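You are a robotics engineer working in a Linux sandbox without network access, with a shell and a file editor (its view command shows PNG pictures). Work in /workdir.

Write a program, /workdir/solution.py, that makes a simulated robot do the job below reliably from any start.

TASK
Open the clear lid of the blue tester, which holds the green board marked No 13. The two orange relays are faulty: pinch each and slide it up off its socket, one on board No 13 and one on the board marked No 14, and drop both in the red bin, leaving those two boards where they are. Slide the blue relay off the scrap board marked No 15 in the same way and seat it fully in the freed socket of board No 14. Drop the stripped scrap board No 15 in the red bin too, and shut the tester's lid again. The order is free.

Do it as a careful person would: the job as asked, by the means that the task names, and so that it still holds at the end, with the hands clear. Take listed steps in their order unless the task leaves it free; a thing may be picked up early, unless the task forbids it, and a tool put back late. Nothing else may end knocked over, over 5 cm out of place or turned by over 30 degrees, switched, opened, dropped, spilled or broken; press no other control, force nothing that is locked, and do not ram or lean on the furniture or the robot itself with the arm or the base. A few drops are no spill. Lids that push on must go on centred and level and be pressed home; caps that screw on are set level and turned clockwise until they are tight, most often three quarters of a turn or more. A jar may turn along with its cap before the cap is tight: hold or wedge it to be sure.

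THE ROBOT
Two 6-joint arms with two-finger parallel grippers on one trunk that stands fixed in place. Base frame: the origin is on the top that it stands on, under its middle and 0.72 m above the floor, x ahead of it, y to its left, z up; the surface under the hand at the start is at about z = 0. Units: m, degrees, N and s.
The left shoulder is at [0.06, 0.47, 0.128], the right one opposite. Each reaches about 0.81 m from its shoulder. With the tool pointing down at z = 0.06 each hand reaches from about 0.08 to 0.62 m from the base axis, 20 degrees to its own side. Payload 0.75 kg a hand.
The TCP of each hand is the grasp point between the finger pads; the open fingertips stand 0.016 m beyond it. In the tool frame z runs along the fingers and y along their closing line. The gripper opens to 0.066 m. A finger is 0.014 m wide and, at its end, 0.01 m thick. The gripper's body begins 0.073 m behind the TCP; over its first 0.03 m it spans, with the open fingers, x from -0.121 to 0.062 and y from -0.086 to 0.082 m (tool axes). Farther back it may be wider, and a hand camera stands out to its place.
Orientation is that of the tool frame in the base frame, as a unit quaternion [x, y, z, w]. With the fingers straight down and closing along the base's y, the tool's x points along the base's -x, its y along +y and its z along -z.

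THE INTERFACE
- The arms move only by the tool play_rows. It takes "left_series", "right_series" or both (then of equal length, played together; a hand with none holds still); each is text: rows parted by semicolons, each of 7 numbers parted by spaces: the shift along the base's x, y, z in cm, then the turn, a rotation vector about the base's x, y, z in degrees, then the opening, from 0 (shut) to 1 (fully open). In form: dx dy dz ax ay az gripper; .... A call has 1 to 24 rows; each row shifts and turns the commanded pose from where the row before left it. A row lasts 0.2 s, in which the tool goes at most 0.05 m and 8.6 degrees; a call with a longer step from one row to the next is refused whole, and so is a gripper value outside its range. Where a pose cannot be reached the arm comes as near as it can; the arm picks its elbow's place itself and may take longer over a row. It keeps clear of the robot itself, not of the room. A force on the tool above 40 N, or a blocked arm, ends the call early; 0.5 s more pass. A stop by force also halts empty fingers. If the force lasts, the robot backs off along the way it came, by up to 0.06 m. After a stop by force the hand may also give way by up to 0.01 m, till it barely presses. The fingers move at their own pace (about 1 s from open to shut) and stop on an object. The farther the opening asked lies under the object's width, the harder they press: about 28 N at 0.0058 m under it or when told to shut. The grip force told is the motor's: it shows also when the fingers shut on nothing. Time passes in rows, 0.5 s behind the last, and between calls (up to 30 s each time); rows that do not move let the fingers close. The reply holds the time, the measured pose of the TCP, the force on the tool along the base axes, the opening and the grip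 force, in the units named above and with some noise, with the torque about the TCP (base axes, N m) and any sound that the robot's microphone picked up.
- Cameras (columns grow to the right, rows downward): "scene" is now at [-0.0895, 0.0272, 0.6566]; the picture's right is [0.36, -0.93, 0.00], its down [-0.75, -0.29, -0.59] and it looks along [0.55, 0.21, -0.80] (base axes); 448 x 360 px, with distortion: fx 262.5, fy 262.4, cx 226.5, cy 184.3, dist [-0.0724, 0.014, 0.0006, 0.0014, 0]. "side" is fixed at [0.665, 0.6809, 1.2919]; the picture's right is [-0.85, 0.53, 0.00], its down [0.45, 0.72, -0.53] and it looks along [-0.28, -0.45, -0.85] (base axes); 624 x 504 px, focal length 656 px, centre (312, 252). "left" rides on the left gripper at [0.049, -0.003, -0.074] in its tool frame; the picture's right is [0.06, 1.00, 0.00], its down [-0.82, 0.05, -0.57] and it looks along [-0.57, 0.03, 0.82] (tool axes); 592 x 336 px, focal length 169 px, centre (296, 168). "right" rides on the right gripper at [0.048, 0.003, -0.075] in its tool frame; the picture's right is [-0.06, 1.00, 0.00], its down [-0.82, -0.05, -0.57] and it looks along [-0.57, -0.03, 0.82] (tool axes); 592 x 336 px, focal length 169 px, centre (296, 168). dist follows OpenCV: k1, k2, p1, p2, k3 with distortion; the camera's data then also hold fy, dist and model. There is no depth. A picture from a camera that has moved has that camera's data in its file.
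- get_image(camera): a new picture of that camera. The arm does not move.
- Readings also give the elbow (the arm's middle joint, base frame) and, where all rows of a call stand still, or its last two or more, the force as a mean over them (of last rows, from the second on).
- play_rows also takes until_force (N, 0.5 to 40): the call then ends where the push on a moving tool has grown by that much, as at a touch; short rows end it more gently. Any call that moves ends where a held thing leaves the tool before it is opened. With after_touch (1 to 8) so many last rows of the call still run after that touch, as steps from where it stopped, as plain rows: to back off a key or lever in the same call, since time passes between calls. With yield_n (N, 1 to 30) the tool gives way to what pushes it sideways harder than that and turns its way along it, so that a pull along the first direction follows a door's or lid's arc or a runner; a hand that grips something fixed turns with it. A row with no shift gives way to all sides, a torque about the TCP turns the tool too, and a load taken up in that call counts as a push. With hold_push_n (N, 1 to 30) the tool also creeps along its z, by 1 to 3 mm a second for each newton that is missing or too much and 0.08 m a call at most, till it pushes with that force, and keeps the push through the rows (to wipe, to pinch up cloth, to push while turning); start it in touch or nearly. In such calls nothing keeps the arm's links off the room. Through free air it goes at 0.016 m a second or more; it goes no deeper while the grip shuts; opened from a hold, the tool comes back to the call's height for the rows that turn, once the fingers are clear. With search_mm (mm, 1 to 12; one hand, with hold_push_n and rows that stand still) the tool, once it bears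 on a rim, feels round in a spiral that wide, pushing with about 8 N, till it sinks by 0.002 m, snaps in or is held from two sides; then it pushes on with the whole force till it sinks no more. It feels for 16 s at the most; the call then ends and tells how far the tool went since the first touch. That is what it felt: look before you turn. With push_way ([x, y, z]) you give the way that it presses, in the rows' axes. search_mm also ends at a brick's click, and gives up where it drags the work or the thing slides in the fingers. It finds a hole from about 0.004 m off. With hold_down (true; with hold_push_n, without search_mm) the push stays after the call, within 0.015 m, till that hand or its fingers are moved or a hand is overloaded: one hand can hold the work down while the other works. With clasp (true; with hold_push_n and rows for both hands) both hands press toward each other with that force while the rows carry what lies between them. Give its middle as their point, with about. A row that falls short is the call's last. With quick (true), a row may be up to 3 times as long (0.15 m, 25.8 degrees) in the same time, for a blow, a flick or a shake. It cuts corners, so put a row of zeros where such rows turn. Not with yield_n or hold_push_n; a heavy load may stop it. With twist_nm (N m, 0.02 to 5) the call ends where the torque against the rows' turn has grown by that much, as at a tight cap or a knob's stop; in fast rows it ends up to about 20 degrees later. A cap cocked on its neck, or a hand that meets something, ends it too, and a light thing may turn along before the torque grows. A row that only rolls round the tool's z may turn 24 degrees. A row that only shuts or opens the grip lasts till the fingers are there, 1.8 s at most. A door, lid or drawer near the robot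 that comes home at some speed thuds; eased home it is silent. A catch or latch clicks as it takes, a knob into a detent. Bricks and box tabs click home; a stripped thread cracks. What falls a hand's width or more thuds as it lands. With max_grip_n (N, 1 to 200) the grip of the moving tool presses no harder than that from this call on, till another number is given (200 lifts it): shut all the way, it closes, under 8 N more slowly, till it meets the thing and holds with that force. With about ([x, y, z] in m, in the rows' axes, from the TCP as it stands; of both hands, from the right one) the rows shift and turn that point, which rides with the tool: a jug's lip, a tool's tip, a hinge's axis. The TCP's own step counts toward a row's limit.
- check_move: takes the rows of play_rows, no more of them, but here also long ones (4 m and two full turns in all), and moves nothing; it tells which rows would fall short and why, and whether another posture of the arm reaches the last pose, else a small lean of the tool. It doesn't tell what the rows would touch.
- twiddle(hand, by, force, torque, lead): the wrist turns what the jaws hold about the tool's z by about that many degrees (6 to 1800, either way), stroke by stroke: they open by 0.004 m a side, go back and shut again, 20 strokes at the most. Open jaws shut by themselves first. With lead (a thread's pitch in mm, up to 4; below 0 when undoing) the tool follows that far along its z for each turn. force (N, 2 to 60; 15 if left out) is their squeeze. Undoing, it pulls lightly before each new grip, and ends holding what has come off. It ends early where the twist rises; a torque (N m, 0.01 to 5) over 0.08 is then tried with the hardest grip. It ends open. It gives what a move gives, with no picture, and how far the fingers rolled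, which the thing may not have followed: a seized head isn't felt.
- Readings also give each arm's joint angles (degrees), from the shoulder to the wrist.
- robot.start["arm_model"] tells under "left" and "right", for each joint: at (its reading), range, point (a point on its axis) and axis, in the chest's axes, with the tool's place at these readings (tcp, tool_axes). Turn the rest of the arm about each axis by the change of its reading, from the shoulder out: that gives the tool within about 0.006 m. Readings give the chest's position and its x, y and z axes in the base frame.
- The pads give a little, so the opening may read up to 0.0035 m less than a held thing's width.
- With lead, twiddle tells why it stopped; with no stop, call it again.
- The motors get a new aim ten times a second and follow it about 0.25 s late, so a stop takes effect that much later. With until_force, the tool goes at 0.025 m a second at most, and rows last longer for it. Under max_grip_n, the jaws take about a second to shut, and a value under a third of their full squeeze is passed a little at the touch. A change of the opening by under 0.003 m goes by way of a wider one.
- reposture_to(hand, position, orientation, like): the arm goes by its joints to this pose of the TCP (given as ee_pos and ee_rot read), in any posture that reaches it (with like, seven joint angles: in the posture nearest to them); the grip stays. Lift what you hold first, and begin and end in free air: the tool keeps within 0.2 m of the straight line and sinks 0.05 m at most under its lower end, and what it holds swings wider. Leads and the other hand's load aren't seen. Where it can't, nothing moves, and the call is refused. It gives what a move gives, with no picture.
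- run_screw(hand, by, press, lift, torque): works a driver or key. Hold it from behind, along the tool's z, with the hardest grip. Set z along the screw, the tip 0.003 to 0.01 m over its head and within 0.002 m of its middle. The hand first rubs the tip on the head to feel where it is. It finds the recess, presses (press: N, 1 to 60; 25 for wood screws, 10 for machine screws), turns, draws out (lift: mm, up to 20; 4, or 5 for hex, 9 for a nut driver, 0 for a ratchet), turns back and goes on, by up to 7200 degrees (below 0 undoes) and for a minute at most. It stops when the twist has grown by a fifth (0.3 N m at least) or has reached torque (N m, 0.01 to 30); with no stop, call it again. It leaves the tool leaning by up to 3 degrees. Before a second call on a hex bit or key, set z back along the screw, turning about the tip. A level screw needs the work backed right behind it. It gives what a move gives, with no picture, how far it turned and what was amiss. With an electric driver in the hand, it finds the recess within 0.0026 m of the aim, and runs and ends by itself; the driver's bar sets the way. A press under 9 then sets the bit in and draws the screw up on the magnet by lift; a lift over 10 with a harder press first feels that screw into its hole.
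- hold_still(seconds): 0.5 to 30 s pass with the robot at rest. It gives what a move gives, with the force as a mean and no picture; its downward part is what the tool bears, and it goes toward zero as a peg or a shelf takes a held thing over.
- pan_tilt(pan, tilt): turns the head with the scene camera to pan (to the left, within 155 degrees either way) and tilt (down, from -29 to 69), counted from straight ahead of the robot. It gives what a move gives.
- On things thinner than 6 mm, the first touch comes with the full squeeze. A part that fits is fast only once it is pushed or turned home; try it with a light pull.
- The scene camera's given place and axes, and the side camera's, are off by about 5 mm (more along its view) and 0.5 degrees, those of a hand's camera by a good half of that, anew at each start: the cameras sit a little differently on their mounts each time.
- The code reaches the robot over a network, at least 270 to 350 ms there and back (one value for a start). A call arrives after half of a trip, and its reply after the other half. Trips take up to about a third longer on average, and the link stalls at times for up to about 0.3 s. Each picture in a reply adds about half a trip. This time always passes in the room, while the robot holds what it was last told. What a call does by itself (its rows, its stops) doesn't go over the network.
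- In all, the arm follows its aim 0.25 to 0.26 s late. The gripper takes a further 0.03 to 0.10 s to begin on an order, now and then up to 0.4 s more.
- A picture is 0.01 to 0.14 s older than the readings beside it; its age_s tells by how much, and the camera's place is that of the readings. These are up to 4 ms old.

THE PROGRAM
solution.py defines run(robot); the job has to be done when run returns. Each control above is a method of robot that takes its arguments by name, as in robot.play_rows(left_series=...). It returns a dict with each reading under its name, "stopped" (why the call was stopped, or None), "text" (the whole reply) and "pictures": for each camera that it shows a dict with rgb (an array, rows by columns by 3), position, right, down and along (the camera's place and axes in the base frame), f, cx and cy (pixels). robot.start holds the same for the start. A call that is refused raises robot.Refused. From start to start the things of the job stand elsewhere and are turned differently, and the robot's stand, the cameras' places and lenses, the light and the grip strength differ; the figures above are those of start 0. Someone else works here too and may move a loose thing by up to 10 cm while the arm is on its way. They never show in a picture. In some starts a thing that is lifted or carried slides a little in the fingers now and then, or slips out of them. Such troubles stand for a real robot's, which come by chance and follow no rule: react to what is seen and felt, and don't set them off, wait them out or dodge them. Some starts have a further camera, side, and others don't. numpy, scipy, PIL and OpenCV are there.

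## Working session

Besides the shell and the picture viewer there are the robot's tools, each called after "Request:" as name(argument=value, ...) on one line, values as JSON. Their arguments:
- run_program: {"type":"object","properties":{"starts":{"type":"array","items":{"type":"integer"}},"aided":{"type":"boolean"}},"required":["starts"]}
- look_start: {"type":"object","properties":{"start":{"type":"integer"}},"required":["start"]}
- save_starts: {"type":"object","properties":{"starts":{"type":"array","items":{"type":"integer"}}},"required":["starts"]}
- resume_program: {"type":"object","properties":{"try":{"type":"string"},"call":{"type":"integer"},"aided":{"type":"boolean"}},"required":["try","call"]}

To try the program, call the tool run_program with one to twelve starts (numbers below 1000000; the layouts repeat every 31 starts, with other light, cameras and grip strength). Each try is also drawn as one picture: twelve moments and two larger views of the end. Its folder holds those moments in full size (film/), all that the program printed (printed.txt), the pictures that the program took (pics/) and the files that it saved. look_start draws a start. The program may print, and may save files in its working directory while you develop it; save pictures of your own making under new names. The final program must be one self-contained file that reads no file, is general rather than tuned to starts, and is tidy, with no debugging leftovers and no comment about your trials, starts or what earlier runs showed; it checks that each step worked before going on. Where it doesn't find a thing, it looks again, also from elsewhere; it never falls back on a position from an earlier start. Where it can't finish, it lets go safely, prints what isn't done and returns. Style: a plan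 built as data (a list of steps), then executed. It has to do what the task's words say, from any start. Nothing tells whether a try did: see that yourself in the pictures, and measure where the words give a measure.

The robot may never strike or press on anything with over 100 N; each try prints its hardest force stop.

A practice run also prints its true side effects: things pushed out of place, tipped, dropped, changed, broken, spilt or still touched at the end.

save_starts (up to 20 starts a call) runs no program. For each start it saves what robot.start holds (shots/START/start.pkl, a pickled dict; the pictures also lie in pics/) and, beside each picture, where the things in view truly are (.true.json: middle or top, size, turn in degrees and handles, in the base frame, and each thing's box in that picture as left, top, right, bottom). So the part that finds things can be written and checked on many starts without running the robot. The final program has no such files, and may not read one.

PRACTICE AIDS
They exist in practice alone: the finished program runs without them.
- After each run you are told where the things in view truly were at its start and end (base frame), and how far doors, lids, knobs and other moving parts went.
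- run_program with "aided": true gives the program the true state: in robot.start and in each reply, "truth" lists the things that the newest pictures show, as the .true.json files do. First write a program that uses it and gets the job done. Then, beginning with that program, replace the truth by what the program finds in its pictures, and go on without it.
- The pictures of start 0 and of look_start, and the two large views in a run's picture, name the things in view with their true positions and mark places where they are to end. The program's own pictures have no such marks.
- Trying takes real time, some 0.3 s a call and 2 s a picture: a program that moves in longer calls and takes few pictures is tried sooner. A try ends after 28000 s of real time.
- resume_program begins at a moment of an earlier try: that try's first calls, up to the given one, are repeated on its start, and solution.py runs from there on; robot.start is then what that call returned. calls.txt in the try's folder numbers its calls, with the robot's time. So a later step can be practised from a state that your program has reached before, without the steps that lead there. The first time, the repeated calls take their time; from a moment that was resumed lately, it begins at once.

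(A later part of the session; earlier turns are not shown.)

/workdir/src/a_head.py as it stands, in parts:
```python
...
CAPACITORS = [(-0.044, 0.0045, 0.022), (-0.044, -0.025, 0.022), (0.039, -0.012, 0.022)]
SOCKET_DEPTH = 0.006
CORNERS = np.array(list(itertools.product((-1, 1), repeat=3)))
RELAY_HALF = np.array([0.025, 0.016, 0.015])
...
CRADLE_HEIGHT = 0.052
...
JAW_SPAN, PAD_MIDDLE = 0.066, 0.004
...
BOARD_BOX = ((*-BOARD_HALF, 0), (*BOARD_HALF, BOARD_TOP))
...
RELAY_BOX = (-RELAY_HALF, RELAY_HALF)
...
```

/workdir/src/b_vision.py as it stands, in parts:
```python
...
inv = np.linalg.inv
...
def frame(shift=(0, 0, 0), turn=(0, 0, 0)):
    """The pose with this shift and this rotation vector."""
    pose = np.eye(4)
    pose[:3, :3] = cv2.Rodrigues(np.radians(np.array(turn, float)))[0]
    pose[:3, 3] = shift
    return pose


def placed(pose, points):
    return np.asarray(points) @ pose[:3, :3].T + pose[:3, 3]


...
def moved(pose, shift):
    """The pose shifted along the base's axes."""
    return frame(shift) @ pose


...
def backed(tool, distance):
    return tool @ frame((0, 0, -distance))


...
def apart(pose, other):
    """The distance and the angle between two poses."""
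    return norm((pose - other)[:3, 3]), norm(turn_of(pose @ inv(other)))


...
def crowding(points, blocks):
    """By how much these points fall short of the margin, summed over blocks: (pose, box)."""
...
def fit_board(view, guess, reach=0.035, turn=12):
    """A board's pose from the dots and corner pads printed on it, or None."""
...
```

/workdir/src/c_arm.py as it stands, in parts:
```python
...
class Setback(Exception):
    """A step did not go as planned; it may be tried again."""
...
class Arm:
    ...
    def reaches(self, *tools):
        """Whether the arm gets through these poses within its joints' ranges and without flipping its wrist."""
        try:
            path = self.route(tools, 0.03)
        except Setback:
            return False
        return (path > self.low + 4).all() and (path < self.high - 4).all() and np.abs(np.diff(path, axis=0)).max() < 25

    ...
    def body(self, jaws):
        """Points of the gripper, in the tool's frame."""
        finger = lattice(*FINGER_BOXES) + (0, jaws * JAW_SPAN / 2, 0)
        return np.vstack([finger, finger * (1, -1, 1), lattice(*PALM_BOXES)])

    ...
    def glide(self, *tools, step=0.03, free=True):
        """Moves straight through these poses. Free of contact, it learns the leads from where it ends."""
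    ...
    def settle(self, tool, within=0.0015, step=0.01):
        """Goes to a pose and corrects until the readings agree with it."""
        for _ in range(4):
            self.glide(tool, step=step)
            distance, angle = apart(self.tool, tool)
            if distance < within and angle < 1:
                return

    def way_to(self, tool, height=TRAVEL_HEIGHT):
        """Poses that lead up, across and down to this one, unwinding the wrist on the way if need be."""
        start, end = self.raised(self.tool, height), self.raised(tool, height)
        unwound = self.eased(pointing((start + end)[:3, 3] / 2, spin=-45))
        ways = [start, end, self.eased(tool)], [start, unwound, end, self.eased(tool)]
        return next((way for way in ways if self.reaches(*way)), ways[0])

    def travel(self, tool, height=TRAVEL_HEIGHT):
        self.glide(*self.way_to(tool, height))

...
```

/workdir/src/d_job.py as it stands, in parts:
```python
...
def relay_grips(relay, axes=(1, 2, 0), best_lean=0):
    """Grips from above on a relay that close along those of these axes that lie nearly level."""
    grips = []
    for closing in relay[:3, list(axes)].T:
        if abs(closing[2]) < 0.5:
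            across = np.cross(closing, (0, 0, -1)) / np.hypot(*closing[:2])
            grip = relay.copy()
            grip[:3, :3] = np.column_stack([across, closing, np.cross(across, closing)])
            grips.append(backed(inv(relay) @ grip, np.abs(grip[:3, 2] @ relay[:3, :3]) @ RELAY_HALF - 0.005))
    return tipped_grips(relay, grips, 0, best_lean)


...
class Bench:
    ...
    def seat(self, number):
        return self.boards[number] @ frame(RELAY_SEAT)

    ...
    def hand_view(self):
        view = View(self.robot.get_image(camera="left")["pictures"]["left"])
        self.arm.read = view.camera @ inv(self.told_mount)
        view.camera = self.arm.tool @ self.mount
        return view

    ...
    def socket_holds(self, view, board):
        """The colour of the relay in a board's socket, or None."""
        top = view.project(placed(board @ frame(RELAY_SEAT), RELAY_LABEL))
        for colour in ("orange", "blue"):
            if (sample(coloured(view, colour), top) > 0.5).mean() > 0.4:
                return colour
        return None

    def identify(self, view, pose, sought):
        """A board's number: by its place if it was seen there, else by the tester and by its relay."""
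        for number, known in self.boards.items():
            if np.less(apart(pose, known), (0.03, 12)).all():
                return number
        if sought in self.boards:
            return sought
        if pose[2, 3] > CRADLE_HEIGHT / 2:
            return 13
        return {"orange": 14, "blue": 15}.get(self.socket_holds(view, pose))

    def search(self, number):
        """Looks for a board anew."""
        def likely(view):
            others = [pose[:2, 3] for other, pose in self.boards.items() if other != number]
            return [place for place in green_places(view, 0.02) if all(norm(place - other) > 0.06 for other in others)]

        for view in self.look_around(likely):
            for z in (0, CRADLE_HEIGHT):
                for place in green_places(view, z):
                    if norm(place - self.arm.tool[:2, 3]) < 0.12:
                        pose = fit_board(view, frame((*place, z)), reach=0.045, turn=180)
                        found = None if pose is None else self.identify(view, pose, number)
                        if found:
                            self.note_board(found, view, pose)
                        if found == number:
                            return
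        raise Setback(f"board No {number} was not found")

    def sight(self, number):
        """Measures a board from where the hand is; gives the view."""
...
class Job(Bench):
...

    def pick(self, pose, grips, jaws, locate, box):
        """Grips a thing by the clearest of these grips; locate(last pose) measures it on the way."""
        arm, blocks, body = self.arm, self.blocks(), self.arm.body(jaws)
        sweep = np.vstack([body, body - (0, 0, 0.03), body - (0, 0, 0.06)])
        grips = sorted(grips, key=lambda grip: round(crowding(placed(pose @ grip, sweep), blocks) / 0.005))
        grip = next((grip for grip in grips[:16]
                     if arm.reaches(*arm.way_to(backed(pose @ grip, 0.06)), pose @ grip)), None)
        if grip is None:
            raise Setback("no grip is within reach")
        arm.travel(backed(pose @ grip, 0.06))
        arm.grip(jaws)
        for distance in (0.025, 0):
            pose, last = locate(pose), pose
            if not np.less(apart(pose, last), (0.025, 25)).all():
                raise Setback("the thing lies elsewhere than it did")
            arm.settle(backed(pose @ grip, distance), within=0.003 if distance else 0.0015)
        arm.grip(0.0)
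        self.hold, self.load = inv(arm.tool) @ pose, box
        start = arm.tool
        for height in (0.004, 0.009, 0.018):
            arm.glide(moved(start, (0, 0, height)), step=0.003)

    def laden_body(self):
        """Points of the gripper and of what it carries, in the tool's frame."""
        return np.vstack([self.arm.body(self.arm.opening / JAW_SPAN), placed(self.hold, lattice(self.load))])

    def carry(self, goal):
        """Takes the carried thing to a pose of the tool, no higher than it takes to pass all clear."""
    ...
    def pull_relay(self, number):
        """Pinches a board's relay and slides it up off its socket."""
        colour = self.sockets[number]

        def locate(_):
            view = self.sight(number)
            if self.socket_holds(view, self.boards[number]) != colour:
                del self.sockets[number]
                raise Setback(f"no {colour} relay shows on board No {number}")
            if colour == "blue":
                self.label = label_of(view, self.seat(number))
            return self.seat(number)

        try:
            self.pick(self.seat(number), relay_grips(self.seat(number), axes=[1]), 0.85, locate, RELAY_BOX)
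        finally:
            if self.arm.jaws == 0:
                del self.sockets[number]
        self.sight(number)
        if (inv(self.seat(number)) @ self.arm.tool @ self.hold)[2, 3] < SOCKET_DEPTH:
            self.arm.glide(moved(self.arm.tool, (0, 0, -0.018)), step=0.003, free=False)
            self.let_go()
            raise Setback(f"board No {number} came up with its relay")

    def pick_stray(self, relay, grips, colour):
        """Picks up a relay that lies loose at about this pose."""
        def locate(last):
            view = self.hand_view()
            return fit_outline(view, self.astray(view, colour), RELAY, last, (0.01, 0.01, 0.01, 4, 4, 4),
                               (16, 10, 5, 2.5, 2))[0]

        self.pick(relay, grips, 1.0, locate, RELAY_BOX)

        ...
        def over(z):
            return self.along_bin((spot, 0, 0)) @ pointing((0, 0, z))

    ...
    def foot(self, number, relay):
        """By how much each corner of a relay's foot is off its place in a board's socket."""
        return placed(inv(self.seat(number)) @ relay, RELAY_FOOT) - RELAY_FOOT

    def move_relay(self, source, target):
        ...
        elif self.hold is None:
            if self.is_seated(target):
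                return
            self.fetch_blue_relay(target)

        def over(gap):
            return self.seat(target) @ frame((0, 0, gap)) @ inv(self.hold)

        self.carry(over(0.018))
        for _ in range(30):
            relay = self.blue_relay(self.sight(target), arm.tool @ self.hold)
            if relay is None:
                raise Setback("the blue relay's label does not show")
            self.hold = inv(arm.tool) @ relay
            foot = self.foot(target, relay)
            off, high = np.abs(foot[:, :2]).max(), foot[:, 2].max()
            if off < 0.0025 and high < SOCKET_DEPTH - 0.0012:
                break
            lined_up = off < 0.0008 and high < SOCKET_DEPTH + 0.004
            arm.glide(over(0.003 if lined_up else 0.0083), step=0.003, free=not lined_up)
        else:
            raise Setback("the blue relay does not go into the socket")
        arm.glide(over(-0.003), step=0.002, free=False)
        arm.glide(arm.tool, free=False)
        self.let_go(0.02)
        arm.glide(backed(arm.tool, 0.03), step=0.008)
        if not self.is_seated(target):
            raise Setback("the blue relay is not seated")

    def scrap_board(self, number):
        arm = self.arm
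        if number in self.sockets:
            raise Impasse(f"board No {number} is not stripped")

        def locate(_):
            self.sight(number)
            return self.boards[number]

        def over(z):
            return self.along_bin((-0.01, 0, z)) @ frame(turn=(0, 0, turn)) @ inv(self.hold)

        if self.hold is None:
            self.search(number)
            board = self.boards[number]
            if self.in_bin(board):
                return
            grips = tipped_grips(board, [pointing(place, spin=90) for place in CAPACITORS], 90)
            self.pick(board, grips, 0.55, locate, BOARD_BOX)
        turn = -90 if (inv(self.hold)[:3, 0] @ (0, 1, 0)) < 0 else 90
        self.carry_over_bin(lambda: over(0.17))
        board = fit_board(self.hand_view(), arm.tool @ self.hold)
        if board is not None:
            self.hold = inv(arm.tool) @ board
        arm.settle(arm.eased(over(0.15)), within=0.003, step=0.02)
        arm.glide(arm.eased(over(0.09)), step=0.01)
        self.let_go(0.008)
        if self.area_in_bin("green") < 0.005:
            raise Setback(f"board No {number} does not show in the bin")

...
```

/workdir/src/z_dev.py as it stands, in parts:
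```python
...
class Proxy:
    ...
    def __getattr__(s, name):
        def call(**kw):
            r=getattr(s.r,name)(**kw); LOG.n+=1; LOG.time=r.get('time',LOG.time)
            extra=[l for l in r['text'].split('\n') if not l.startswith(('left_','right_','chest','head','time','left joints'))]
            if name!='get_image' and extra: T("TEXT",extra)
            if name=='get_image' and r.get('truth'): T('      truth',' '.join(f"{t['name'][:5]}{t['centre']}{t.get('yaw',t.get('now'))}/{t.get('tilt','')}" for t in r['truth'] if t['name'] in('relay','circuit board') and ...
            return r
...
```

```bash
cd /workdir; cat > tools/ed.py <<'EOF'
H,V,A,J,Z=['/workdir/src/'+n for n in('a_head.py','b_vision.py','c_arm.py','d_job.py','z_dev.py')]
def sub(path, old, new, n=1):
    s=open(path).read()
    assert s.count(old)>=1, (path, old[:60])
    open(path,'w').write(s.replace(old,new,n))
def cut(path, start, end, new):
    s=open(path).read(); a=s.index(start); b=s.index(end,a) if end else len(s)
    open(path,'w').write(s[:a]+new+s[b:])
EOF
cd tools; python3 - <<'EOF'
from ed import *
sub(J,'@ RELAY_HALF - 0.005))','@ RELAY_HALF - 0.002))')
cut(J,'    def pick(self, pose, grips','    def laden_body','''    def pick(self, pose, grips, half, locate, box):
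        """Lifts a thing by a part of this half size, with the clearest of these grips.

        locate(last pose) measures the thing on the way, and box is the room that it takes up.
        """
        arm, blocks = self.arm, self.blocks()

        def width(grip):
            return 2 * np.abs(grip[:3, 1]) @ half

        def jaws(grip):
            return min(1.0, (width(grip) + 0.024) / JAW_SPAN)

        def cramped(grip):
            sweep = np.vstack([arm.body(jaws(grip)) - (0, 0, back) for back in (0, 0.03, 0.06)])
            return round(crowding(placed(pose @ grip, sweep), blocks) / 0.005)

        grip = next((grip for grip in sorted(grips, key=cramped)[:16]
                     if arm.reaches(*arm.way_to(backed(pose @ grip, 0.06)), pose @ grip)), None)
        if grip is None:
            raise Setback("no grip is within reach")
        arm.travel(backed(pose @ grip, 0.06))
        arm.grip(jaws(grip))
        for distance in (0.025, 0):
            pose, last = locate(pose), pose
            if not np.less(apart(pose, last), (0.025, 25)).all():
                raise Setback("the thing lies elsewhere than it did")
            arm.settle(backed(pose @ grip, distance), within=0.003 if distance else 0.0015)
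        for distance in (0.003, 0.006, 0.02):
            arm.grip(0.0)
            if arm.opening < width(grip) + 0.003:
                break
            arm.grip(jaws(grip))
            arm.settle(backed(pose @ grip, distance))
        else:
            raise Setback("the fingers close on more than they should")
        self.hold, self.load = inv(arm.tool) @ pose, box
        start = arm.tool
        for height in (0.004, 0.009, 0.018):
            arm.glide(moved(start, (0, 0, height)), step=0.003)

''')
sub(J,'relay_grips(self.seat(number), axes=[1]), 0.85, locate','relay_grips(self.seat(number), axes=[1]), RELAY_HALF, locate')
sub(J,'self.pick(relay, grips, 1.0, locate, RELAY_BOX)','self.pick(relay, grips, RELAY_HALF, locate, RELAY_BOX)')
sub(J,'self.pick(board, grips, 0.55, locate, BOARD_BOX)','self.pick(board, grips, CAPACITOR_HALF, locate, BOARD_BOX)')
sub(H,'SOCKET_DEPTH = 0.006','CAPACITOR_HALF = np.array([0.007, 0.007, 0.011])\nSOCKET_DEPTH = 0.006')
sub(J,'''        self.sight(number)
        if (inv(self.seat(number)) @ self.arm.tool @ self.hold)[2, 3] < SOCKET_DEPTH:
''','''        board = fit_board(self.hand_view(), self.boards[number])
        if board is None or apart(board, self.boards[number])[0] > 0.008:
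''')
sub(J,'raise Setback(f"board No {number} came up with its relay")','raise Setback(f"board No {number} does not show in its place under the lifted relay")')
cut(J,'    def identify(self','    def search(self','''    def identify(self, view, pose, sought):
        """A board's number, by the tester that holds it, else by its relay, else by its place."""
        if abs(pose[2, 3] - CRADLE_HEIGHT) < 0.025 and apart(pose, self.boards.get(13, pose))[0] < 0.12:
            return 13
        holds = self.socket_holds(view, pose)
        by_relay = [number for number in (14, 15) if holds and self.sockets.get(number) == holds]
        by_place = [number for number, known in self.boards.items() if np.less(apart(pose, known), (0.03, 12)).all()]
        return (by_relay + by_place + [sought if sought in self.boards and sought != 13 else None])[0]

''')
sub(J,'''        self.carry(over(0.018))
        for _ in range(30):''','''        self.carry(over(0.018))
        lined_up, drift = False, np.zeros(3)
        for _ in range(40):''')
sub(J,'''            lined_up = off < 0.0008 and high < SOCKET_DEPTH + 0.004
            arm.glide(over(0.003 if lined_up else 0.0083), step=0.003, free=not lined_up)
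''','''            if lined_up:
                drift[:2] = np.clip(drift[:2] + 0.4 * foot[:, :2].mean(0), -0.0015, 0.0015)
            lined_up = off < 0.0008 and high < SOCKET_DEPTH + 0.004
            if lined_up:
                arm.glide(over(0.003, drift), step=0.003, free=False)
            else:
                arm.glide(over(0.0083), step=0.003)
''')
sub(J,'''        def over(gap):
            return self.seat(target) @ frame((0, 0, gap)) @ inv(self.hold)''','''        def over(gap, against=0):
            return self.seat(target) @ frame(np.subtract((0, 0, gap), against)) @ inv(self.hold)''')
sub(Z,"if not l.startswith(('left_',","if not l.startswith(('stops so','left_',")
EOF
cd ..; tools/build.sh src/z_dev.py; python3 -c "import solution"; rm -f trace.txt
```

```text
(no output)
```

Request:
run_program(starts=[2,12,15,16,17,18,19,20,21,22], aided=true)

```text
start 2: the program ran to its end; ended at 385 s after 148 calls; force stops 0; side effects: none; picture: runs/013_start2/film.png
truly, at the start (base frame, m): tester lid middle [0.386, 0.37, 0.089], turned to -0.0 degrees (shut 0.0, open 85.0); relay middle [0.392, 0.422, 0.069], turned -90.0 degrees; reject bin middle [0.406, -0.095, 0.063], turned 85.0 degrees; relay middle [0.222, 0.152, 0.017], turned -90.0 degrees; relay middle [0.382, 0.152, 0.017], turned -90.0 degrees; relay socket of board No 14 top [0.222, 0.152, 0.002], turned -90.0 degrees; circuit board middle [0.38, 0.1, 0.01], turned -90.0 degrees; lid middle [0.43, -0.52, 0.236], turned -90.0 degrees; deionised water bottle middle [0.43, -0.52, 0.122], turned -90.0 degrees; tester power switch middle [0.267, 0.285, 0.071], turned to 0.0 degrees (shut 0.0, open 90.0); tester start button middle [0.267, 0.335, 0.061], slid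 to -0.0 (shut 0.0, open 0.004); antistatic brush middle [0.27, -0.55, 0.018], turned -90.0 degrees; spare gripper jaw middle [0.26, -0.46, 0.006], turned -90.0 degrees; stock bin middle [0.315, -0.295, 0.063], turned -90.0 degrees; circuit board middle [0.39, 0.37, 0.062], turned -90.0 degrees; relay middle [0.29, -0.321, 0.019], turned -92.0 degrees
truly, at the end (base frame, m): tester lid middle [0.386, 0.37, 0.089], turned to -0.0 degrees (shut 0.0, open 85.0); relay middle [0.393, -0.085, 0.02], turned 14.0 degrees; reject bin middle [0.406, -0.095, 0.063], turned 85.0 degrees; relay middle [0.461, -0.097, 0.019], turned -158.0 degrees; relay middle [0.224, 0.149, 0.017], turned -90.0 degrees; relay socket of board No 14 top [0.223, 0.15, 0.002], turned -90.0 degrees; circuit board middle [0.393, -0.112, 0.043], turned 175.0 degrees; lid middle [0.43, -0.52, 0.236], turned -90.0 degrees; tester power switch middle [0.267, 0.285, 0.071], turned to 0.0 degrees (shut 0.0, open 90.0); tester start button middle [0.267, 0.335, 0.061], slid to -0.0 (shut 0.0, open 0.004); deionised water bottle middle [0.43, -0.52, 0.122], turned -90.0 degrees; circuit board middle [0.39, 0.368, 0.062], turned -90.0 degrees; board tester middle [0.355, 0.37, 0.035], turned -90.0 degrees; antistatic brush middle [0.27, -0.55, 0.018], turned -90.0 degrees; spare gripper jaw middle [0.26, -0.46, 0.006], turned -90.0 degrees; stock bin middle [0.315, -0.295, 0.063], turned -90.0 degrees
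truly, parts that move: tester lid turns from 0 (shut) to 85 (open) degrees: -0 at the start, -0 to 83.7 on the way, -0 at the end; tester power switch turns from 0 (shut) to 90 (open) degrees: 0 at the start, 0 to 0 on the way, 0 at the end; tester start button slides from 0 (shut) to 4 (open) mm: -0 at the start, -0 to -0 on the way, -0 at the end; loader magazine door turns from 0 (shut) to 90 (open) degrees: 0 at the start, 0 to 0 on the way, 0 at the end
#148 All done.

start 12: the program ran to its end; ended at 451 s after 189 calls; force stops 0; side effects: none; picture: runs/013_start12/film.png
truly, at the start (base frame, m): tester lid middle [0.386, 0.47, 0.089], turned to -0.0 degrees (shut 0.0, open 85.0); relay middle [0.392, 0.522, 0.069], turned -90.0 degrees; reject bin middle [0.441, -0.016, 0.063], turned 84.0 degrees; relay middle [0.222, 0.252, 0.017], turned -90.0 degrees; relay middle [0.382, 0.252, 0.017], turned -90.0 degrees; relay socket of board No 14 top [0.222, 0.252, 0.002], turned -90.0 degrees; circuit board middle [0.38, 0.2, 0.01], turned -90.0 degrees; lid middle [0.43, -0.42, 0.236], turned -90.0 degrees; tester power switch middle [0.267, 0.385, 0.071], turned to 0.0 degrees (shut 0.0, open 90.0); deionised water bottle middle [0.43, -0.42, 0.122], turned -90.0 degrees; tester start button middle [0.267, 0.435, 0.061], slid to -0.0 (shut 0.0, open 0.004); circuit board middle [0.39, 0.47, 0.062], turned -90.0 degrees; antistatic brush middle [0.27, -0.45, 0.018], turned -90.0 degrees; board tester middle [0.355, 0.47, 0.035], turned -90.0 degrees; circuit board middle [0.435, -0.61, 0.064], turned -90.0 degrees; spare gripper jaw middle [0.26, -0.36, 0.006], turned -90.0 degrees
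truly, at the end (base frame, m): tester lid middle [0.386, 0.47, 0.089], turned to -0.0 degrees (shut 0.0, open 85.0); relay middle [0.526, 0.009, 0.02], turned 44.0 degrees; reject bin middle [0.441, -0.016, 0.063], turned 84.0 degrees; relay middle [0.453, -0.007, 0.02], turned 1.0 degrees; relay middle [0.221, 0.249, 0.017], turned -90.0 degrees; relay socket of board No 14 top [0.22, 0.25, 0.002], turned -90.0 degrees; circuit board middle [0.438, -0.032, 0.041], turned 173.0 degrees; lid middle [0.43, -0.42, 0.236], turned -90.0 degrees; tester power switch middle [0.267, 0.385, 0.071], turned to 0.0 degrees (shut 0.0, open 90.0); deionised water bottle middle [0.43, -0.42, 0.122], turned -90.0 degrees; tester start button middle [0.267, 0.435, 0.061], slid to -0.0 (shut 0.0, open 0.004); antistatic brush middle [0.27, -0.45, 0.018], turned -90.0 degrees; circuit board middle [0.219, 0.198, 0.01], turned -90.0 degrees; circuit board middle [0.435, -0.61, 0.064], turned -90.0 degrees; spare gripper jaw middle [0.26, -0.36, 0.006], turned -90.0 degrees; circuit board middle [0.475, -0.61, 0.064], turned -90.0 degrees
truly, parts that move: tester lid turns from 0 (shut) to 85 (open) degrees: -0 at the start, -0 to 83.4 on the way, -0 at the end; tester power switch turns from 0 (shut) to 90 (open) degrees: 0 at the start, 0 to 0 on the way, 0 at the end; tester start button slides from 0 (shut) to 4 (open) mm: -0 at the start, -0 to -0 on the way, -0 at the end; loader magazine door turns from 0 (shut) to 90 (open) degrees: 0 at the start, 0 to 0 on the way, 0 at the end; top pedestal drawer slides from 0 (shut) to 455 (open) mm: 0 at the start, 0 to 0 on the way, 0 at the end
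#103   setback: stopped in row 12 (left hand): the held thing left the tool; the commanded pose is now the measured one
#189 All done.

start 15: the program ran to its end; ended at 399 s after 155 calls; force stops 0; side effects: none; picture: runs/013_start15/film.png
truly, at the start (base frame, m): tester lid middle [0.386, 0.42, 0.089], turned to -0.0 degrees (shut 0.0, open 85.0); relay middle [0.392, 0.472, 0.069], turned -90.0 degrees; reject bin middle [0.309, -0.065, 0.063], turned -96.0 degrees; relay middle [0.222, 0.202, 0.017], turned -90.0 degrees; relay middle [0.382, 0.202, 0.017], turned -90.0 degrees; relay socket of board No 14 top [0.222, 0.202, 0.002], turned -90.0 degrees; circuit board middle [0.38, 0.15, 0.01], turned -90.0 degrees; lid middle [0.43, -0.47, 0.236], turned -90.0 degrees; deionised water bottle middle [0.43, -0.47, 0.122], turned -90.0 degrees; tester power switch middle [0.267, 0.335, 0.071], turned to 0.0 degrees (shut 0.0, open 90.0); tester start button middle [0.267, 0.385, 0.061], slid to -0.0 (shut 0.0, open 0.004); antistatic brush middle [0.27, -0.5, 0.018], turned -90.0 degrees; spare gripper jaw middle [0.26, -0.41, 0.006], turned -90.0 degrees; circuit board middle [0.39, 0.42, 0.062], turned -90.0 degrees; board tester middle [0.355, 0.42, 0.035], turned -90.0 degrees; circuit board middle [0.435, -0.66, 0.064], turned -90.0 degrees
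truly, at the end (base frame, m): tester lid middle [0.386, 0.42, 0.089], turned to -0.0 degrees (shut 0.0, open 85.0); relay middle [0.233, -0.073, 0.02], turned -163.0 degrees; reject bin middle [0.308, -0.065, 0.063], turned -96.0 degrees; relay middle [0.328, -0.072, 0.019], turned -87.0 degrees; relay middle [0.223, 0.199, 0.017], turned -90.0 degrees; relay socket of board No 14 top [0.222, 0.2, 0.002], turned -90.0 degrees; circuit board middle [0.299, -0.063, 0.045], turned 173.0 degrees; lid middle [0.43, -0.47, 0.236], turned -90.0 degrees; tester power switch middle [0.267, 0.335, 0.071], turned to 0.0 degrees (shut 0.0, open 90.0); tester start button middle [0.267, 0.385, 0.061], slid to -0.0 (shut 0.0, open 0.004); deionised water bottle middle [0.43, -0.47, 0.122], turned -90.0 degrees; antistatic brush middle [0.27, -0.5, 0.018], turned -90.0 degrees; circuit board middle [0.389, 0.419, 0.062], turned -90.0 degrees; board tester middle [0.355, 0.42, 0.035], turned -90.0 degrees; spare gripper jaw middle [0.26, -0.41, 0.006], turned -90.0 degrees; circuit board middle [0.22, 0.148, 0.01], turned -90.0 degrees
truly, parts that move: tester lid turns from 0 (shut) to 85 (open) degrees: -0 at the start, -0 to 85 on the way, -0 at the end; tester power switch turns from 0 (shut) to 90 (open) degrees: 0 at the start, 0 to 0 on the way, 0 at the end; tester start button slides from 0 (shut) to 4 (open) mm: -0 at the start, -0 to -0 on the way, -0 at the end
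#155 All done.

start 16: the program ran to its end; ended at 1702 s after 853 calls; force stops 0; side effects: none; picture: runs/013_start16/film.png
truly, at the start (base frame, m): tester lid middle [0.386, 0.42, 0.089], turned to -0.0 degrees (shut 0.0, open 85.0); relay middle [0.392, 0.472, 0.069], turned -90.0 degrees; reject bin middle [0.355, -0.058, 0.063], turned 84.0 degrees; relay middle [0.222, 0.202, 0.017], turned -90.0 degrees; relay middle [0.382, 0.202, 0.017], turned -90.0 degrees; relay socket of board No 14 top [0.222, 0.202, 0.002], turned -90.0 degrees; circuit board middle [0.38, 0.15, 0.01], turned -90.0 degrees; lid middle [0.43, -0.47, 0.236], turned -90.0 degrees; deionised water bottle middle [0.43, -0.47, 0.122], turned -90.0 degrees; tester power switch middle [0.267, 0.335, 0.071], turned to 0.0 degrees (shut 0.0, open 90.0); tester start button middle [0.267, 0.385, 0.061], slid to -0.0 (shut 0.0, open 0.004); circuit board middle [0.39, 0.42, 0.062], turned -90.0 degrees; board tester middle [0.355, 0.42, 0.035], turned -90.0 degrees; antistatic brush middle [0.27, -0.5, 0.018], turned -90.0 degrees; spare gripper jaw middle [0.26, -0.41, 0.006], turned -90.0 degrees; circuit board middle [0.435, -0.66, 0.064], turned -90.0 degrees
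truly, at the end (base frame, m): tester lid middle [0.386, 0.42, 0.089], turned to 0.2 degrees (shut 0.0, open 85.0); relay middle [0.446, -0.081, 0.02], turned -35.0 degrees; reject bin middle [0.355, -0.053, 0.063], turned 84.0 degrees; relay middle [0.38, -0.059, 0.02], turned 169.0 degrees; relay middle [0.226, 0.2, 0.017], turned -91.0 degrees; relay socket of board No 14 top [0.225, 0.201, 0.002], turned -91.0 degrees; circuit board middle [0.32, -0.042, 0.036], turned 173.0 degrees; lid middle [0.43, -0.47, 0.236], turned -90.0 degrees; tester power switch middle [0.267, 0.335, 0.071], turned to 0.0 degrees (shut 0.0, open 90.0); tester start button middle [0.267, 0.385, 0.061], slid to -0.0 (shut 0.0, open 0.004); deionised water bottle middle [0.43, -0.47, 0.122], turned -90.0 degrees; antistatic brush middle [0.27, -0.5, 0.018], turned -90.0 degrees; circuit board middle [0.389, 0.422, 0.062], turned -90.0 degrees; board tester middle [0.355, 0.42, 0.035], turned -90.0 degrees; spare gripper jaw middle [0.26, -0.41, 0.006], turned -90.0 degrees; circuit board middle [0.222, 0.149, 0.01], turned -91.0 degrees
truly, parts that move: tester lid turns from 0 (shut) to 85 (open) degrees: -0 at the start, -0 to 85 on the way, 0.2 at the end; tester power switch turns from 0 (shut) to 90 (open) degrees: 0 at the start, 0 to 0 on the way, 0 at the end; tester start button slides from 0 (shut) to 4 (open) mm: -0 at the start, -0 to -0 on the way, -0 at the end; loader magazine door turns from 0 (shut) to 90 (open) degrees: 0 at the start, 0 to 0 on the way, 0 at the end
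#195   setback: the blue relay does not go into the socket
#277   setback: the blue relay does not go into the socket
#359   setback: the blue relay does not go into the socket
#441   setback: the blue relay does not go into the socket
#523   setback: the blue relay does not go into the socket
#605   setback: the blue relay does not go into the socket
#687   setback: the blue relay does not go into the socket
#769   setback: the blue relay does not go into the socket
#853 Not done: seat the blue relay on board No 14

start 17: the program ran to its end; ended at 624 s after 389 calls; force stops 38, the hardest at 49 N; side effects: orange relay on the floor; picture: runs/013_start17/film.png
truly, at the start (base frame, m): tester lid middle [0.386, 0.42, 0.089], turned to -0.0 degrees (shut 0.0, open 85.0); relay middle [0.392, 0.472, 0.069], turned -90.0 degrees; reject bin middle [0.293, -0.058, 0.063], turned 81.0 degrees; relay middle [0.222, 0.202, 0.017], turned -90.0 degrees; relay middle [0.382, 0.202, 0.017], turned -90.0 degrees; relay socket of board No 14 top [0.222, 0.202, 0.002], turned -90.0 degrees; circuit board middle [0.38, 0.15, 0.01], turned -90.0 degrees; lid middle [0.43, -0.47, 0.236], turned -90.0 degrees; deionised water bottle middle [0.43, -0.47, 0.122], turned -90.0 degrees; circuit board middle [0.39, 0.42, 0.062], turned -90.0 degrees; tester start button middle [0.267, 0.385, 0.061], slid to -0.0 (shut 0.0, open 0.004); tester power switch middle [0.267, 0.335, 0.071], turned to 0.0 degrees (shut 0.0, open 90.0); board tester middle [0.355, 0.42, 0.035], turned -90.0 degrees; antistatic brush middle [0.27, -0.5, 0.018], turned -90.0 degrees; spare gripper jaw middle [0.26, -0.41, 0.006], turned -90.0 degrees; circuit board middle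 [0.435, -0.66, 0.064], turned -90.0 degrees
truly, at the end (base frame, m): tester lid middle [0.486, 0.42, 0.151], turned to 83.3 degrees (shut 0.0, open 85.0); relay middle [0.303, 0.742, -0.705], turned -133.0 degrees; reject bin middle [0.293, -0.058, 0.063], turned 81.0 degrees; relay middle [0.222, 0.202, 0.017], turned -90.0 degrees; relay middle [0.382, 0.202, 0.017], turned -90.0 degrees; relay socket of board No 14 top [0.222, 0.202, 0.002], turned -90.0 degrees; circuit board middle [0.38, 0.15, 0.01], turned -90.0 degrees; lid middle [0.43, -0.47, 0.236], turned -90.0 degrees; deionised water bottle middle [0.43, -0.47, 0.122], turned -90.0 degrees; antistatic brush middle [0.27, -0.5, 0.018], turned -90.0 degrees; spare gripper jaw middle [0.26, -0.41, 0.006], turned -90.0 degrees; relay middle [0.424, 1.188, 0.246], turned -90.0 degrees; circuit board middle [0.435, -0.66, 0.064], turned -90.0 degrees; stock bin middle [0.315, -0.245, 0.063], turned -90.0 degrees; relay middle [0.29, -0.271, 0.019], turned -92.0 degrees; circuit board middle [0.475, -0.66, 0.064], turned -90.0 degrees
truly, parts that move: tester lid turns from 0 (shut) to 85 (open) degrees: -0 at the start, -0 to 83.3 on the way, 83.3 at the end; tester start button slides from 0 (shut) to 4 (open) mm: -0 at the start, -0 to -0 on the way, -0 at the end; tester power switch turns from 0 (shut) to 90 (open) degrees: 0 at the start, 0 to 0 on the way, 0 at the end
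#344   setback: stopped in row 6 (left hand): the arm was blocked (hand on something outside); the commanded pose is now the measured one
#347   setback: stopped in row 6 (left hand): the arm was blocked (hand on something outside); the commanded pose is now the measured one
#350   setback: stopped in row 6 (left hand): the force on the tool passed its limit at 40 N (the readings are from after the stop); the commanded pose is now the measured one
#353   setback: stopped in row 6 (left hand): the arm was blocked (hand on something outside); the commanded pose is now the measured one
#356   setback: stopped in row 7 (left hand): the arm was blocked (hand on something outside); the commanded pose is now the measured one
#359   setback: stopped in row 5 (left hand): the arm was blocked (hand on something outside); the commanded pose is now the measured one
#362   setback: stopped in row 5 (left hand): the arm was blocked (hand on something outside); the commanded pose is now the measured one
#365   setback: stopped in row 5 (left hand): the arm was blocked (hand on something outside); the commanded pose is now the measured one
#368   setback: stopped in row 6 (left hand): the arm was blocked (forearm on something outside); the commanded pose is now the measured one
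#371   setback: stopped in row 6 (left hand): the arm was blocked (hand on something outside); the commanded pose is now the measured one
#374   setback: stopped in row 7 (left hand): the arm was blocked (hand on something outside); the commanded pose is now the measured one
#377   setback: stopped in row 5 (left hand): the arm was blocked (hand on something outside); the commanded pose is now the measured one
#380   setback: stopped in row 6 (left hand): the arm was blocked (hand on something outside); the commanded pose is now the measured one
#383   setback: stopped in row 5 (left hand): the arm was blocked (hand on something outside); the commanded pose is now the measured one
#386   setback: stopped in row 5 (left hand): the arm was blocked (forearm on something outside); the commanded pose is now the measured one
#389   setback: stopped in row 5 (left hand): the arm was blocked (hand on something outside); the commanded pose is now the measured one
#389 Not done: drop the relay of board No 13 in the bin; shut the tester's lid; drop the relay of board No 14 in the bin; seat the blue relay on board No 14; drop board No 15 in the bin; see that the blue relay is still seated; take the hand clear

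start 18: the program ran to its end; ended at 377 s after 147 calls; force stops 0; side effects: none; picture: runs/013_start18/film.png
truly, at the start (base frame, m): tester lid middle [0.386, 0.42, 0.089], turned to -0.0 degrees (shut 0.0, open 85.0); relay middle [0.392, 0.472, 0.069], turned -90.0 degrees; reject bin middle [0.269, -0.024, 0.063], turned 91.0 degrees; relay middle [0.222, 0.202, 0.017], turned -90.0 degrees; relay middle [0.382, 0.202, 0.017], turned -90.0 degrees; relay socket of board No 14 top [0.222, 0.202, 0.002], turned -90.0 degrees; circuit board middle [0.38, 0.15, 0.01], turned -90.0 degrees; lid middle [0.43, -0.47, 0.236], turned -90.0 degrees; deionised water bottle middle [0.43, -0.47, 0.122], turned -90.0 degrees; tester power switch middle [0.267, 0.335, 0.071], turned to 0.0 degrees (shut 0.0, open 90.0); tester start button middle [0.267, 0.385, 0.061], slid to -0.0 (shut 0.0, open 0.004); circuit board middle [0.39, 0.42, 0.062], turned -90.0 degrees; board tester middle [0.355, 0.42, 0.035], turned -90.0 degrees; antistatic brush middle [0.27, -0.5, 0.018], turned -90.0 degrees; spare gripper jaw middle [0.26, -0.41, 0.006], turned -90.0 degrees; circuit board middle [0.435, -0.66, 0.064], turned -90.0 degrees
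truly, at the end (base frame, m): tester lid middle [0.386, 0.42, 0.089], turned to -0.0 degrees (shut 0.0, open 85.0); relay middle [0.201, -0.02, 0.019], turned -105.0 degrees; reject bin middle [0.267, -0.018, 0.063], turned 90.0 degrees; relay middle [0.302, -0.015, 0.019], turned -91.0 degrees; relay middle [0.222, 0.201, 0.017], turned -90.0 degrees; relay socket of board No 14 top [0.222, 0.202, 0.002], turned -90.0 degrees; circuit board middle [0.245, 0.005, 0.043], turned -180.0 degrees; lid middle [0.43, -0.47, 0.236], turned -90.0 degrees; tester power switch middle [0.267, 0.335, 0.071], turned to -0.0 degrees (shut 0.0, open 90.0); tester start button middle [0.267, 0.385, 0.061], slid to -0.0 (shut 0.0, open 0.004); deionised water bottle middle [0.43, -0.47, 0.122], turned -90.0 degrees; antistatic brush middle [0.27, -0.5, 0.018], turned -90.0 degrees; circuit board middle [0.389, 0.422, 0.062], turned -90.0 degrees; board tester middle [0.355, 0.42, 0.035], turned -90.0 degrees; spare gripper jaw middle [0.26, -0.41, 0.006], turned -90.0 degrees; circuit board middle [0.22, 0.15, 0.01], turned -90.0 degrees
truly, parts that move: tester lid turns from 0 (shut) to 85 (open) degrees: -0 at the start, -0 to 82.4 on the way, -0 at the end; tester power switch turns from 0 (shut) to 90 (open) degrees: 0 at the start, 0 to 0 on the way, -0 at the end; tester start button slides from 0 (shut) to 4 (open) mm: -0 at the start, -0 to -0 on the way, -0 at the end
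#147 All done.

start 19: the program ran to its end; ended at 905 s after 384 calls; force stops 0; side effects: none; picture: runs/013_start19/film.png
truly, at the start (base frame, m): tester lid middle [0.386, 0.42, 0.089], turned to -0.0 degrees (shut 0.0, open 85.0); relay middle [0.392, 0.472, 0.069], turned -90.0 degrees; reject bin middle [0.293, -0.057, 0.063], turned -91.0 degrees; relay middle [0.222, 0.202, 0.017], turned -90.0 degrees; relay middle [0.382, 0.202, 0.017], turned -90.0 degrees; relay socket of board No 14 top [0.222, 0.202, 0.002], turned -90.0 degrees; circuit board middle [0.38, 0.15, 0.01], turned -90.0 degrees; lid middle [0.43, -0.47, 0.236], turned -90.0 degrees; tester power switch middle [0.267, 0.335, 0.071], turned to 0.0 degrees (shut 0.0, open 90.0); deionised water bottle middle [0.43, -0.47, 0.122], turned -90.0 degrees; tester start button middle [0.267, 0.385, 0.061], slid to -0.0 (shut 0.0, open 0.004); antistatic brush middle [0.27, -0.5, 0.018], turned -90.0 degrees; circuit board middle [0.39, 0.42, 0.062], turned -90.0 degrees; spare gripper jaw middle [0.26, -0.41, 0.006], turned -90.0 degrees; board tester middle [0.355, 0.42, 0.035], turned -90.0 degrees; circuit board middle [0.435, -0.66, 0.064], turned -90.0 degrees
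truly, at the end (base frame, m): tester lid middle [0.386, 0.42, 0.089], turned to -0.0 degrees (shut 0.0, open 85.0); relay middle [0.278, -0.064, 0.019], turned 113.0 degrees; reject bin middle [0.294, -0.057, 0.063], turned -91.0 degrees; relay middle [0.34, -0.058, 0.019], turned -171.0 degrees; relay middle [0.227, 0.192, 0.017], turned -94.0 degrees; relay socket of board No 14 top [0.226, 0.193, 0.002], turned -93.0 degrees; circuit board middle [0.283, -0.041, 0.043], turned 179.0 degrees; lid middle [0.43, -0.47, 0.236], turned -90.0 degrees; tester power switch middle [0.267, 0.335, 0.071], turned to 0.0 degrees (shut 0.0, open 90.0); deionised water bottle middle [0.43, -0.47, 0.122], turned -90.0 degrees; tester start button middle [0.267, 0.385, 0.061], slid to -0.0 (shut 0.0, open 0.004); antistatic brush middle [0.27, -0.5, 0.018], turned -90.0 degrees; circuit board middle [0.389, 0.422, 0.062], turned -90.0 degrees; spare gripper jaw middle [0.26, -0.41, 0.006], turned -90.0 degrees; board tester middle [0.355, 0.42, 0.035], turned -90.0 degrees; circuit board middle [0.221, 0.141, 0.01], turned -93.0 degrees
truly, parts that move: tester lid turns from 0 (shut) to 85 (open) degrees: -0 at the start, -0 to 84 on the way, -0 at the end; tester power switch turns from 0 (shut) to 90 (open) degrees: 0 at the start, 0 to 0 on the way, 0 at the end; tester start button slides from 0 (shut) to 4 (open) mm: -0 at the start, -0 to -0 on the way, -0 at the end
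#200   setback: the blue relay does not go into the socket
#282   setback: the blue relay does not go into the socket
#384 All done.

start 20: the program ran to its end; ended at 501 s after 182 calls; force stops 0; side effects: none; picture: runs/013_start20/film.png
truly, at the start (base frame, m): tester lid middle [0.386, 0.47, 0.089], turned to -0.0 degrees (shut 0.0, open 85.0); relay middle [0.392, 0.522, 0.069], turned -90.0 degrees; reject bin middle [0.336, -0.002, 0.063], turned -90.0 degrees; relay middle [0.222, 0.252, 0.017], turned -90.0 degrees; relay middle [0.382, 0.252, 0.017], turned -90.0 degrees; relay socket of board No 14 top [0.222, 0.252, 0.002], turned -90.0 degrees; circuit board middle [0.38, 0.2, 0.01], turned -90.0 degrees; lid middle [0.43, -0.42, 0.236], turned -90.0 degrees; tester power switch middle [0.267, 0.385, 0.071], turned to 0.0 degrees (shut 0.0, open 90.0); deionised water bottle middle [0.43, -0.42, 0.122], turned -90.0 degrees; tester start button middle [0.267, 0.435, 0.061], slid to -0.0 (shut 0.0, open 0.004); antistatic brush middle [0.27, -0.45, 0.018], turned -90.0 degrees; circuit board middle [0.39, 0.47, 0.062], turned -90.0 degrees; board tester middle [0.355, 0.47, 0.035], turned -90.0 degrees; circuit board middle [0.435, -0.61, 0.064], turned -90.0 degrees; spare gripper jaw middle [0.26, -0.36, 0.006], turned -90.0 degrees
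truly, at the end (base frame, m): tester lid middle [0.386, 0.47, 0.089], turned to -0.0 degrees (shut 0.0, open 85.0); relay middle [0.251, 0.039, 0.02], turned -33.0 degrees; reject bin middle [0.336, -0.002, 0.063], turned -90.0 degrees; relay middle [0.344, -0.003, 0.019], turned -90.0 degrees; relay middle [0.225, 0.251, 0.017], turned -90.0 degrees; relay socket of board No 14 top [0.224, 0.251, 0.002], turned -90.0 degrees; circuit board middle [0.334, -0.003, 0.045], turned -179.0 degrees; lid middle [0.43, -0.42, 0.236], turned -90.0 degrees; tester power switch middle [0.267, 0.385, 0.071], turned to 0.0 degrees (shut 0.0, open 90.0); deionised water bottle middle [0.43, -0.42, 0.122], turned -90.0 degrees; tester start button middle [0.267, 0.435, 0.061], slid to -0.0 (shut 0.0, open 0.004); antistatic brush middle [0.27, -0.45, 0.018], turned -90.0 degrees; circuit board middle [0.222, 0.199, 0.01], turned -90.0 degrees; circuit board middle [0.435, -0.61, 0.064], turned -90.0 degrees; spare gripper jaw middle [0.26, -0.36, 0.006], turned -90.0 degrees; circuit board middle [0.475, -0.61, 0.064], turned -90.0 degrees
truly, parts that move: tester lid turns from 0 (shut) to 85 (open) degrees: -0 at the start, -0 to 82.7 on the way, -0 at the end; tester power switch turns from 0 (shut) to 90 (open) degrees: 0 at the start, 0 to 0 on the way, 0 at the end; tester start button slides from 0 (shut) to 4 (open) mm: -0 at the start, -0 to -0 on the way, -0 at the end
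#182 All done.

start 21: the program ran to its end; ended at 432 s after 176 calls; force stops 0; side effects: none; picture: runs/013_start21/film.png
truly, at the start (base frame, m): tester lid middle [0.386, 0.42, 0.089], turned to -0.0 degrees (shut 0.0, open 85.0); relay middle [0.392, 0.472, 0.069], turned -90.0 degrees; reject bin middle [0.25, -0.056, 0.063], turned 88.0 degrees; relay middle [0.222, 0.202, 0.017], turned -90.0 degrees; relay middle [0.382, 0.202, 0.017], turned -90.0 degrees; relay socket of board No 14 top [0.222, 0.202, 0.002], turned -90.0 degrees; circuit board middle [0.38, 0.15, 0.01], turned -90.0 degrees; lid middle [0.43, -0.47, 0.236], turned -90.0 degrees; deionised water bottle middle [0.43, -0.47, 0.122], turned -90.0 degrees; tester power switch middle [0.267, 0.335, 0.071], turned to 0.0 degrees (shut 0.0, open 90.0); tester start button middle [0.267, 0.385, 0.061], slid to -0.0 (shut 0.0, open 0.004); circuit board middle [0.39, 0.42, 0.062], turned -90.0 degrees; board tester middle [0.355, 0.42, 0.035], turned -90.0 degrees; antistatic brush middle [0.27, -0.5, 0.018], turned -90.0 degrees; spare gripper jaw middle [0.26, -0.41, 0.006], turned -90.0 degrees; circuit board middle [0.435, -0.66, 0.064], turned -90.0 degrees
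truly, at the end (base frame, m): tester lid middle [0.386, 0.42, 0.089], turned to -0.0 degrees (shut 0.0, open 85.0); relay middle [0.28, -0.092, 0.02], turned -40.0 degrees; reject bin middle [0.25, -0.05, 0.063], turned 88.0 degrees; relay middle [0.343, -0.033, 0.02], turned 179.0 degrees; relay middle [0.225, 0.203, 0.017], turned -90.0 degrees; relay socket of board No 14 top [0.224, 0.202, 0.002], turned -90.0 degrees; circuit board middle [0.245, -0.033, 0.035], turned 178.0 degrees; lid middle [0.43, -0.47, 0.236], turned -90.0 degrees; tester power switch middle [0.267, 0.335, 0.071], turned to 0.0 degrees (shut 0.0, open 90.0); tester start button middle [0.267, 0.385, 0.061], slid to -0.0 (shut 0.0, open 0.004); deionised water bottle middle [0.43, -0.47, 0.122], turned -90.0 degrees; antistatic brush middle [0.27, -0.5, 0.018], turned -90.0 degrees; circuit board middle [0.39, 0.418, 0.062], turned -90.0 degrees; board tester middle [0.355, 0.42, 0.035], turned -90.0 degrees; spare gripper jaw middle [0.26, -0.41, 0.006], turned -90.0 degrees; circuit board middle [0.222, 0.15, 0.01], turned -90.0 degrees
truly, parts that move: tester lid turns from 0 (shut) to 85 (open) degrees: -0 at the start, -0 to 83.3 on the way, -0 at the end; tester power switch turns from 0 (shut) to 90 (open) degrees: 0 at the start, 0 to 0 on the way, 0 at the end; tester start button slides from 0 (shut) to 4 (open) mm: -0 at the start, -0 to -0 on the way, -0 at the end
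#176 All done.

start 22: the program ran to its end; ended at 424 s after 170 calls; force stops 0; side effects: none; picture: runs/013_start22/film.png
truly, at the start (base frame, m): tester lid middle [0.386, 0.37, 0.089], turned to -0.0 degrees (shut 0.0, open 85.0); relay middle [0.392, 0.422, 0.069], turned -90.0 degrees; reject bin middle [0.402, -0.097, 0.063], turned -94.0 degrees; relay middle [0.222, 0.152, 0.017], turned -90.0 degrees; relay middle [0.382, 0.152, 0.017], turned -90.0 degrees; relay socket of board No 14 top [0.222, 0.152, 0.002], turned -90.0 degrees; circuit board middle [0.38, 0.1, 0.01], turned -90.0 degrees; lid middle [0.43, -0.52, 0.236], turned -90.0 degrees; deionised water bottle middle [0.43, -0.52, 0.122], turned -90.0 degrees; circuit board middle [0.39, 0.37, 0.062], turned -90.0 degrees; tester start button middle [0.267, 0.335, 0.061], slid to -0.0 (shut 0.0, open 0.004); tester power switch middle [0.267, 0.285, 0.071], turned to 0.0 degrees (shut 0.0, open 90.0); board tester middle [0.355, 0.37, 0.035], turned -90.0 degrees; antistatic brush middle [0.27, -0.55, 0.018], turned -90.0 degrees; spare gripper jaw middle [0.26, -0.46, 0.006], turned -90.0 degrees; stock bin middle [0.315, -0.295, 0.063], turned -90.0 degrees
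truly, at the end (base frame, m): tester lid middle [0.386, 0.37, 0.089], turned to -0.0 degrees (shut 0.0, open 85.0); relay middle [0.422, -0.083, 0.019], turned 90.0 degrees; reject bin middle [0.402, -0.094, 0.063], turned -95.0 degrees; relay middle [0.421, -0.134, 0.02], turned -57.0 degrees; relay middle [0.222, 0.151, 0.017], turned -90.0 degrees; relay socket of board No 14 top [0.221, 0.152, 0.002], turned -90.0 degrees; circuit board middle [0.366, -0.093, 0.037], turned 173.0 degrees; lid middle [0.43, -0.52, 0.236], turned -90.0 degrees; tester power switch middle [0.267, 0.285, 0.071], turned to 0.0 degrees (shut 0.0, open 90.0); tester start button middle [0.267, 0.335, 0.061], slid to -0.0 (shut 0.0, open 0.004); deionised water bottle middle [0.43, -0.52, 0.122], turned -90.0 degrees; circuit board middle [0.39, 0.37, 0.062], turned -90.0 degrees; board tester middle [0.355, 0.37, 0.035], turned -90.0 degrees; antistatic brush middle [0.27, -0.55, 0.018], turned -90.0 degrees; spare gripper jaw middle [0.26, -0.46, 0.006], turned -90.0 degrees; stock bin middle [0.315, -0.295, 0.063], turned -90.0 degrees
truly, parts that move: tester lid turns from 0 (shut) to 85 (open) degrees: -0 at the start, -0 to 85 on the way, -0 at the end; tester start button slides from 0 (shut) to 4 (open) mm: -0 at the start, -0 to -0 on the way, -0 at the end; tester power switch turns from 0 (shut) to 90 (open) degrees: 0 at the start, 0 to 0 on the way, 0 at the end; loader magazine door turns from 0 (shut) to 90 (open) degrees: 0 at the start, 0 to 0 on the way, 0 at the end
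#170 All done.
```

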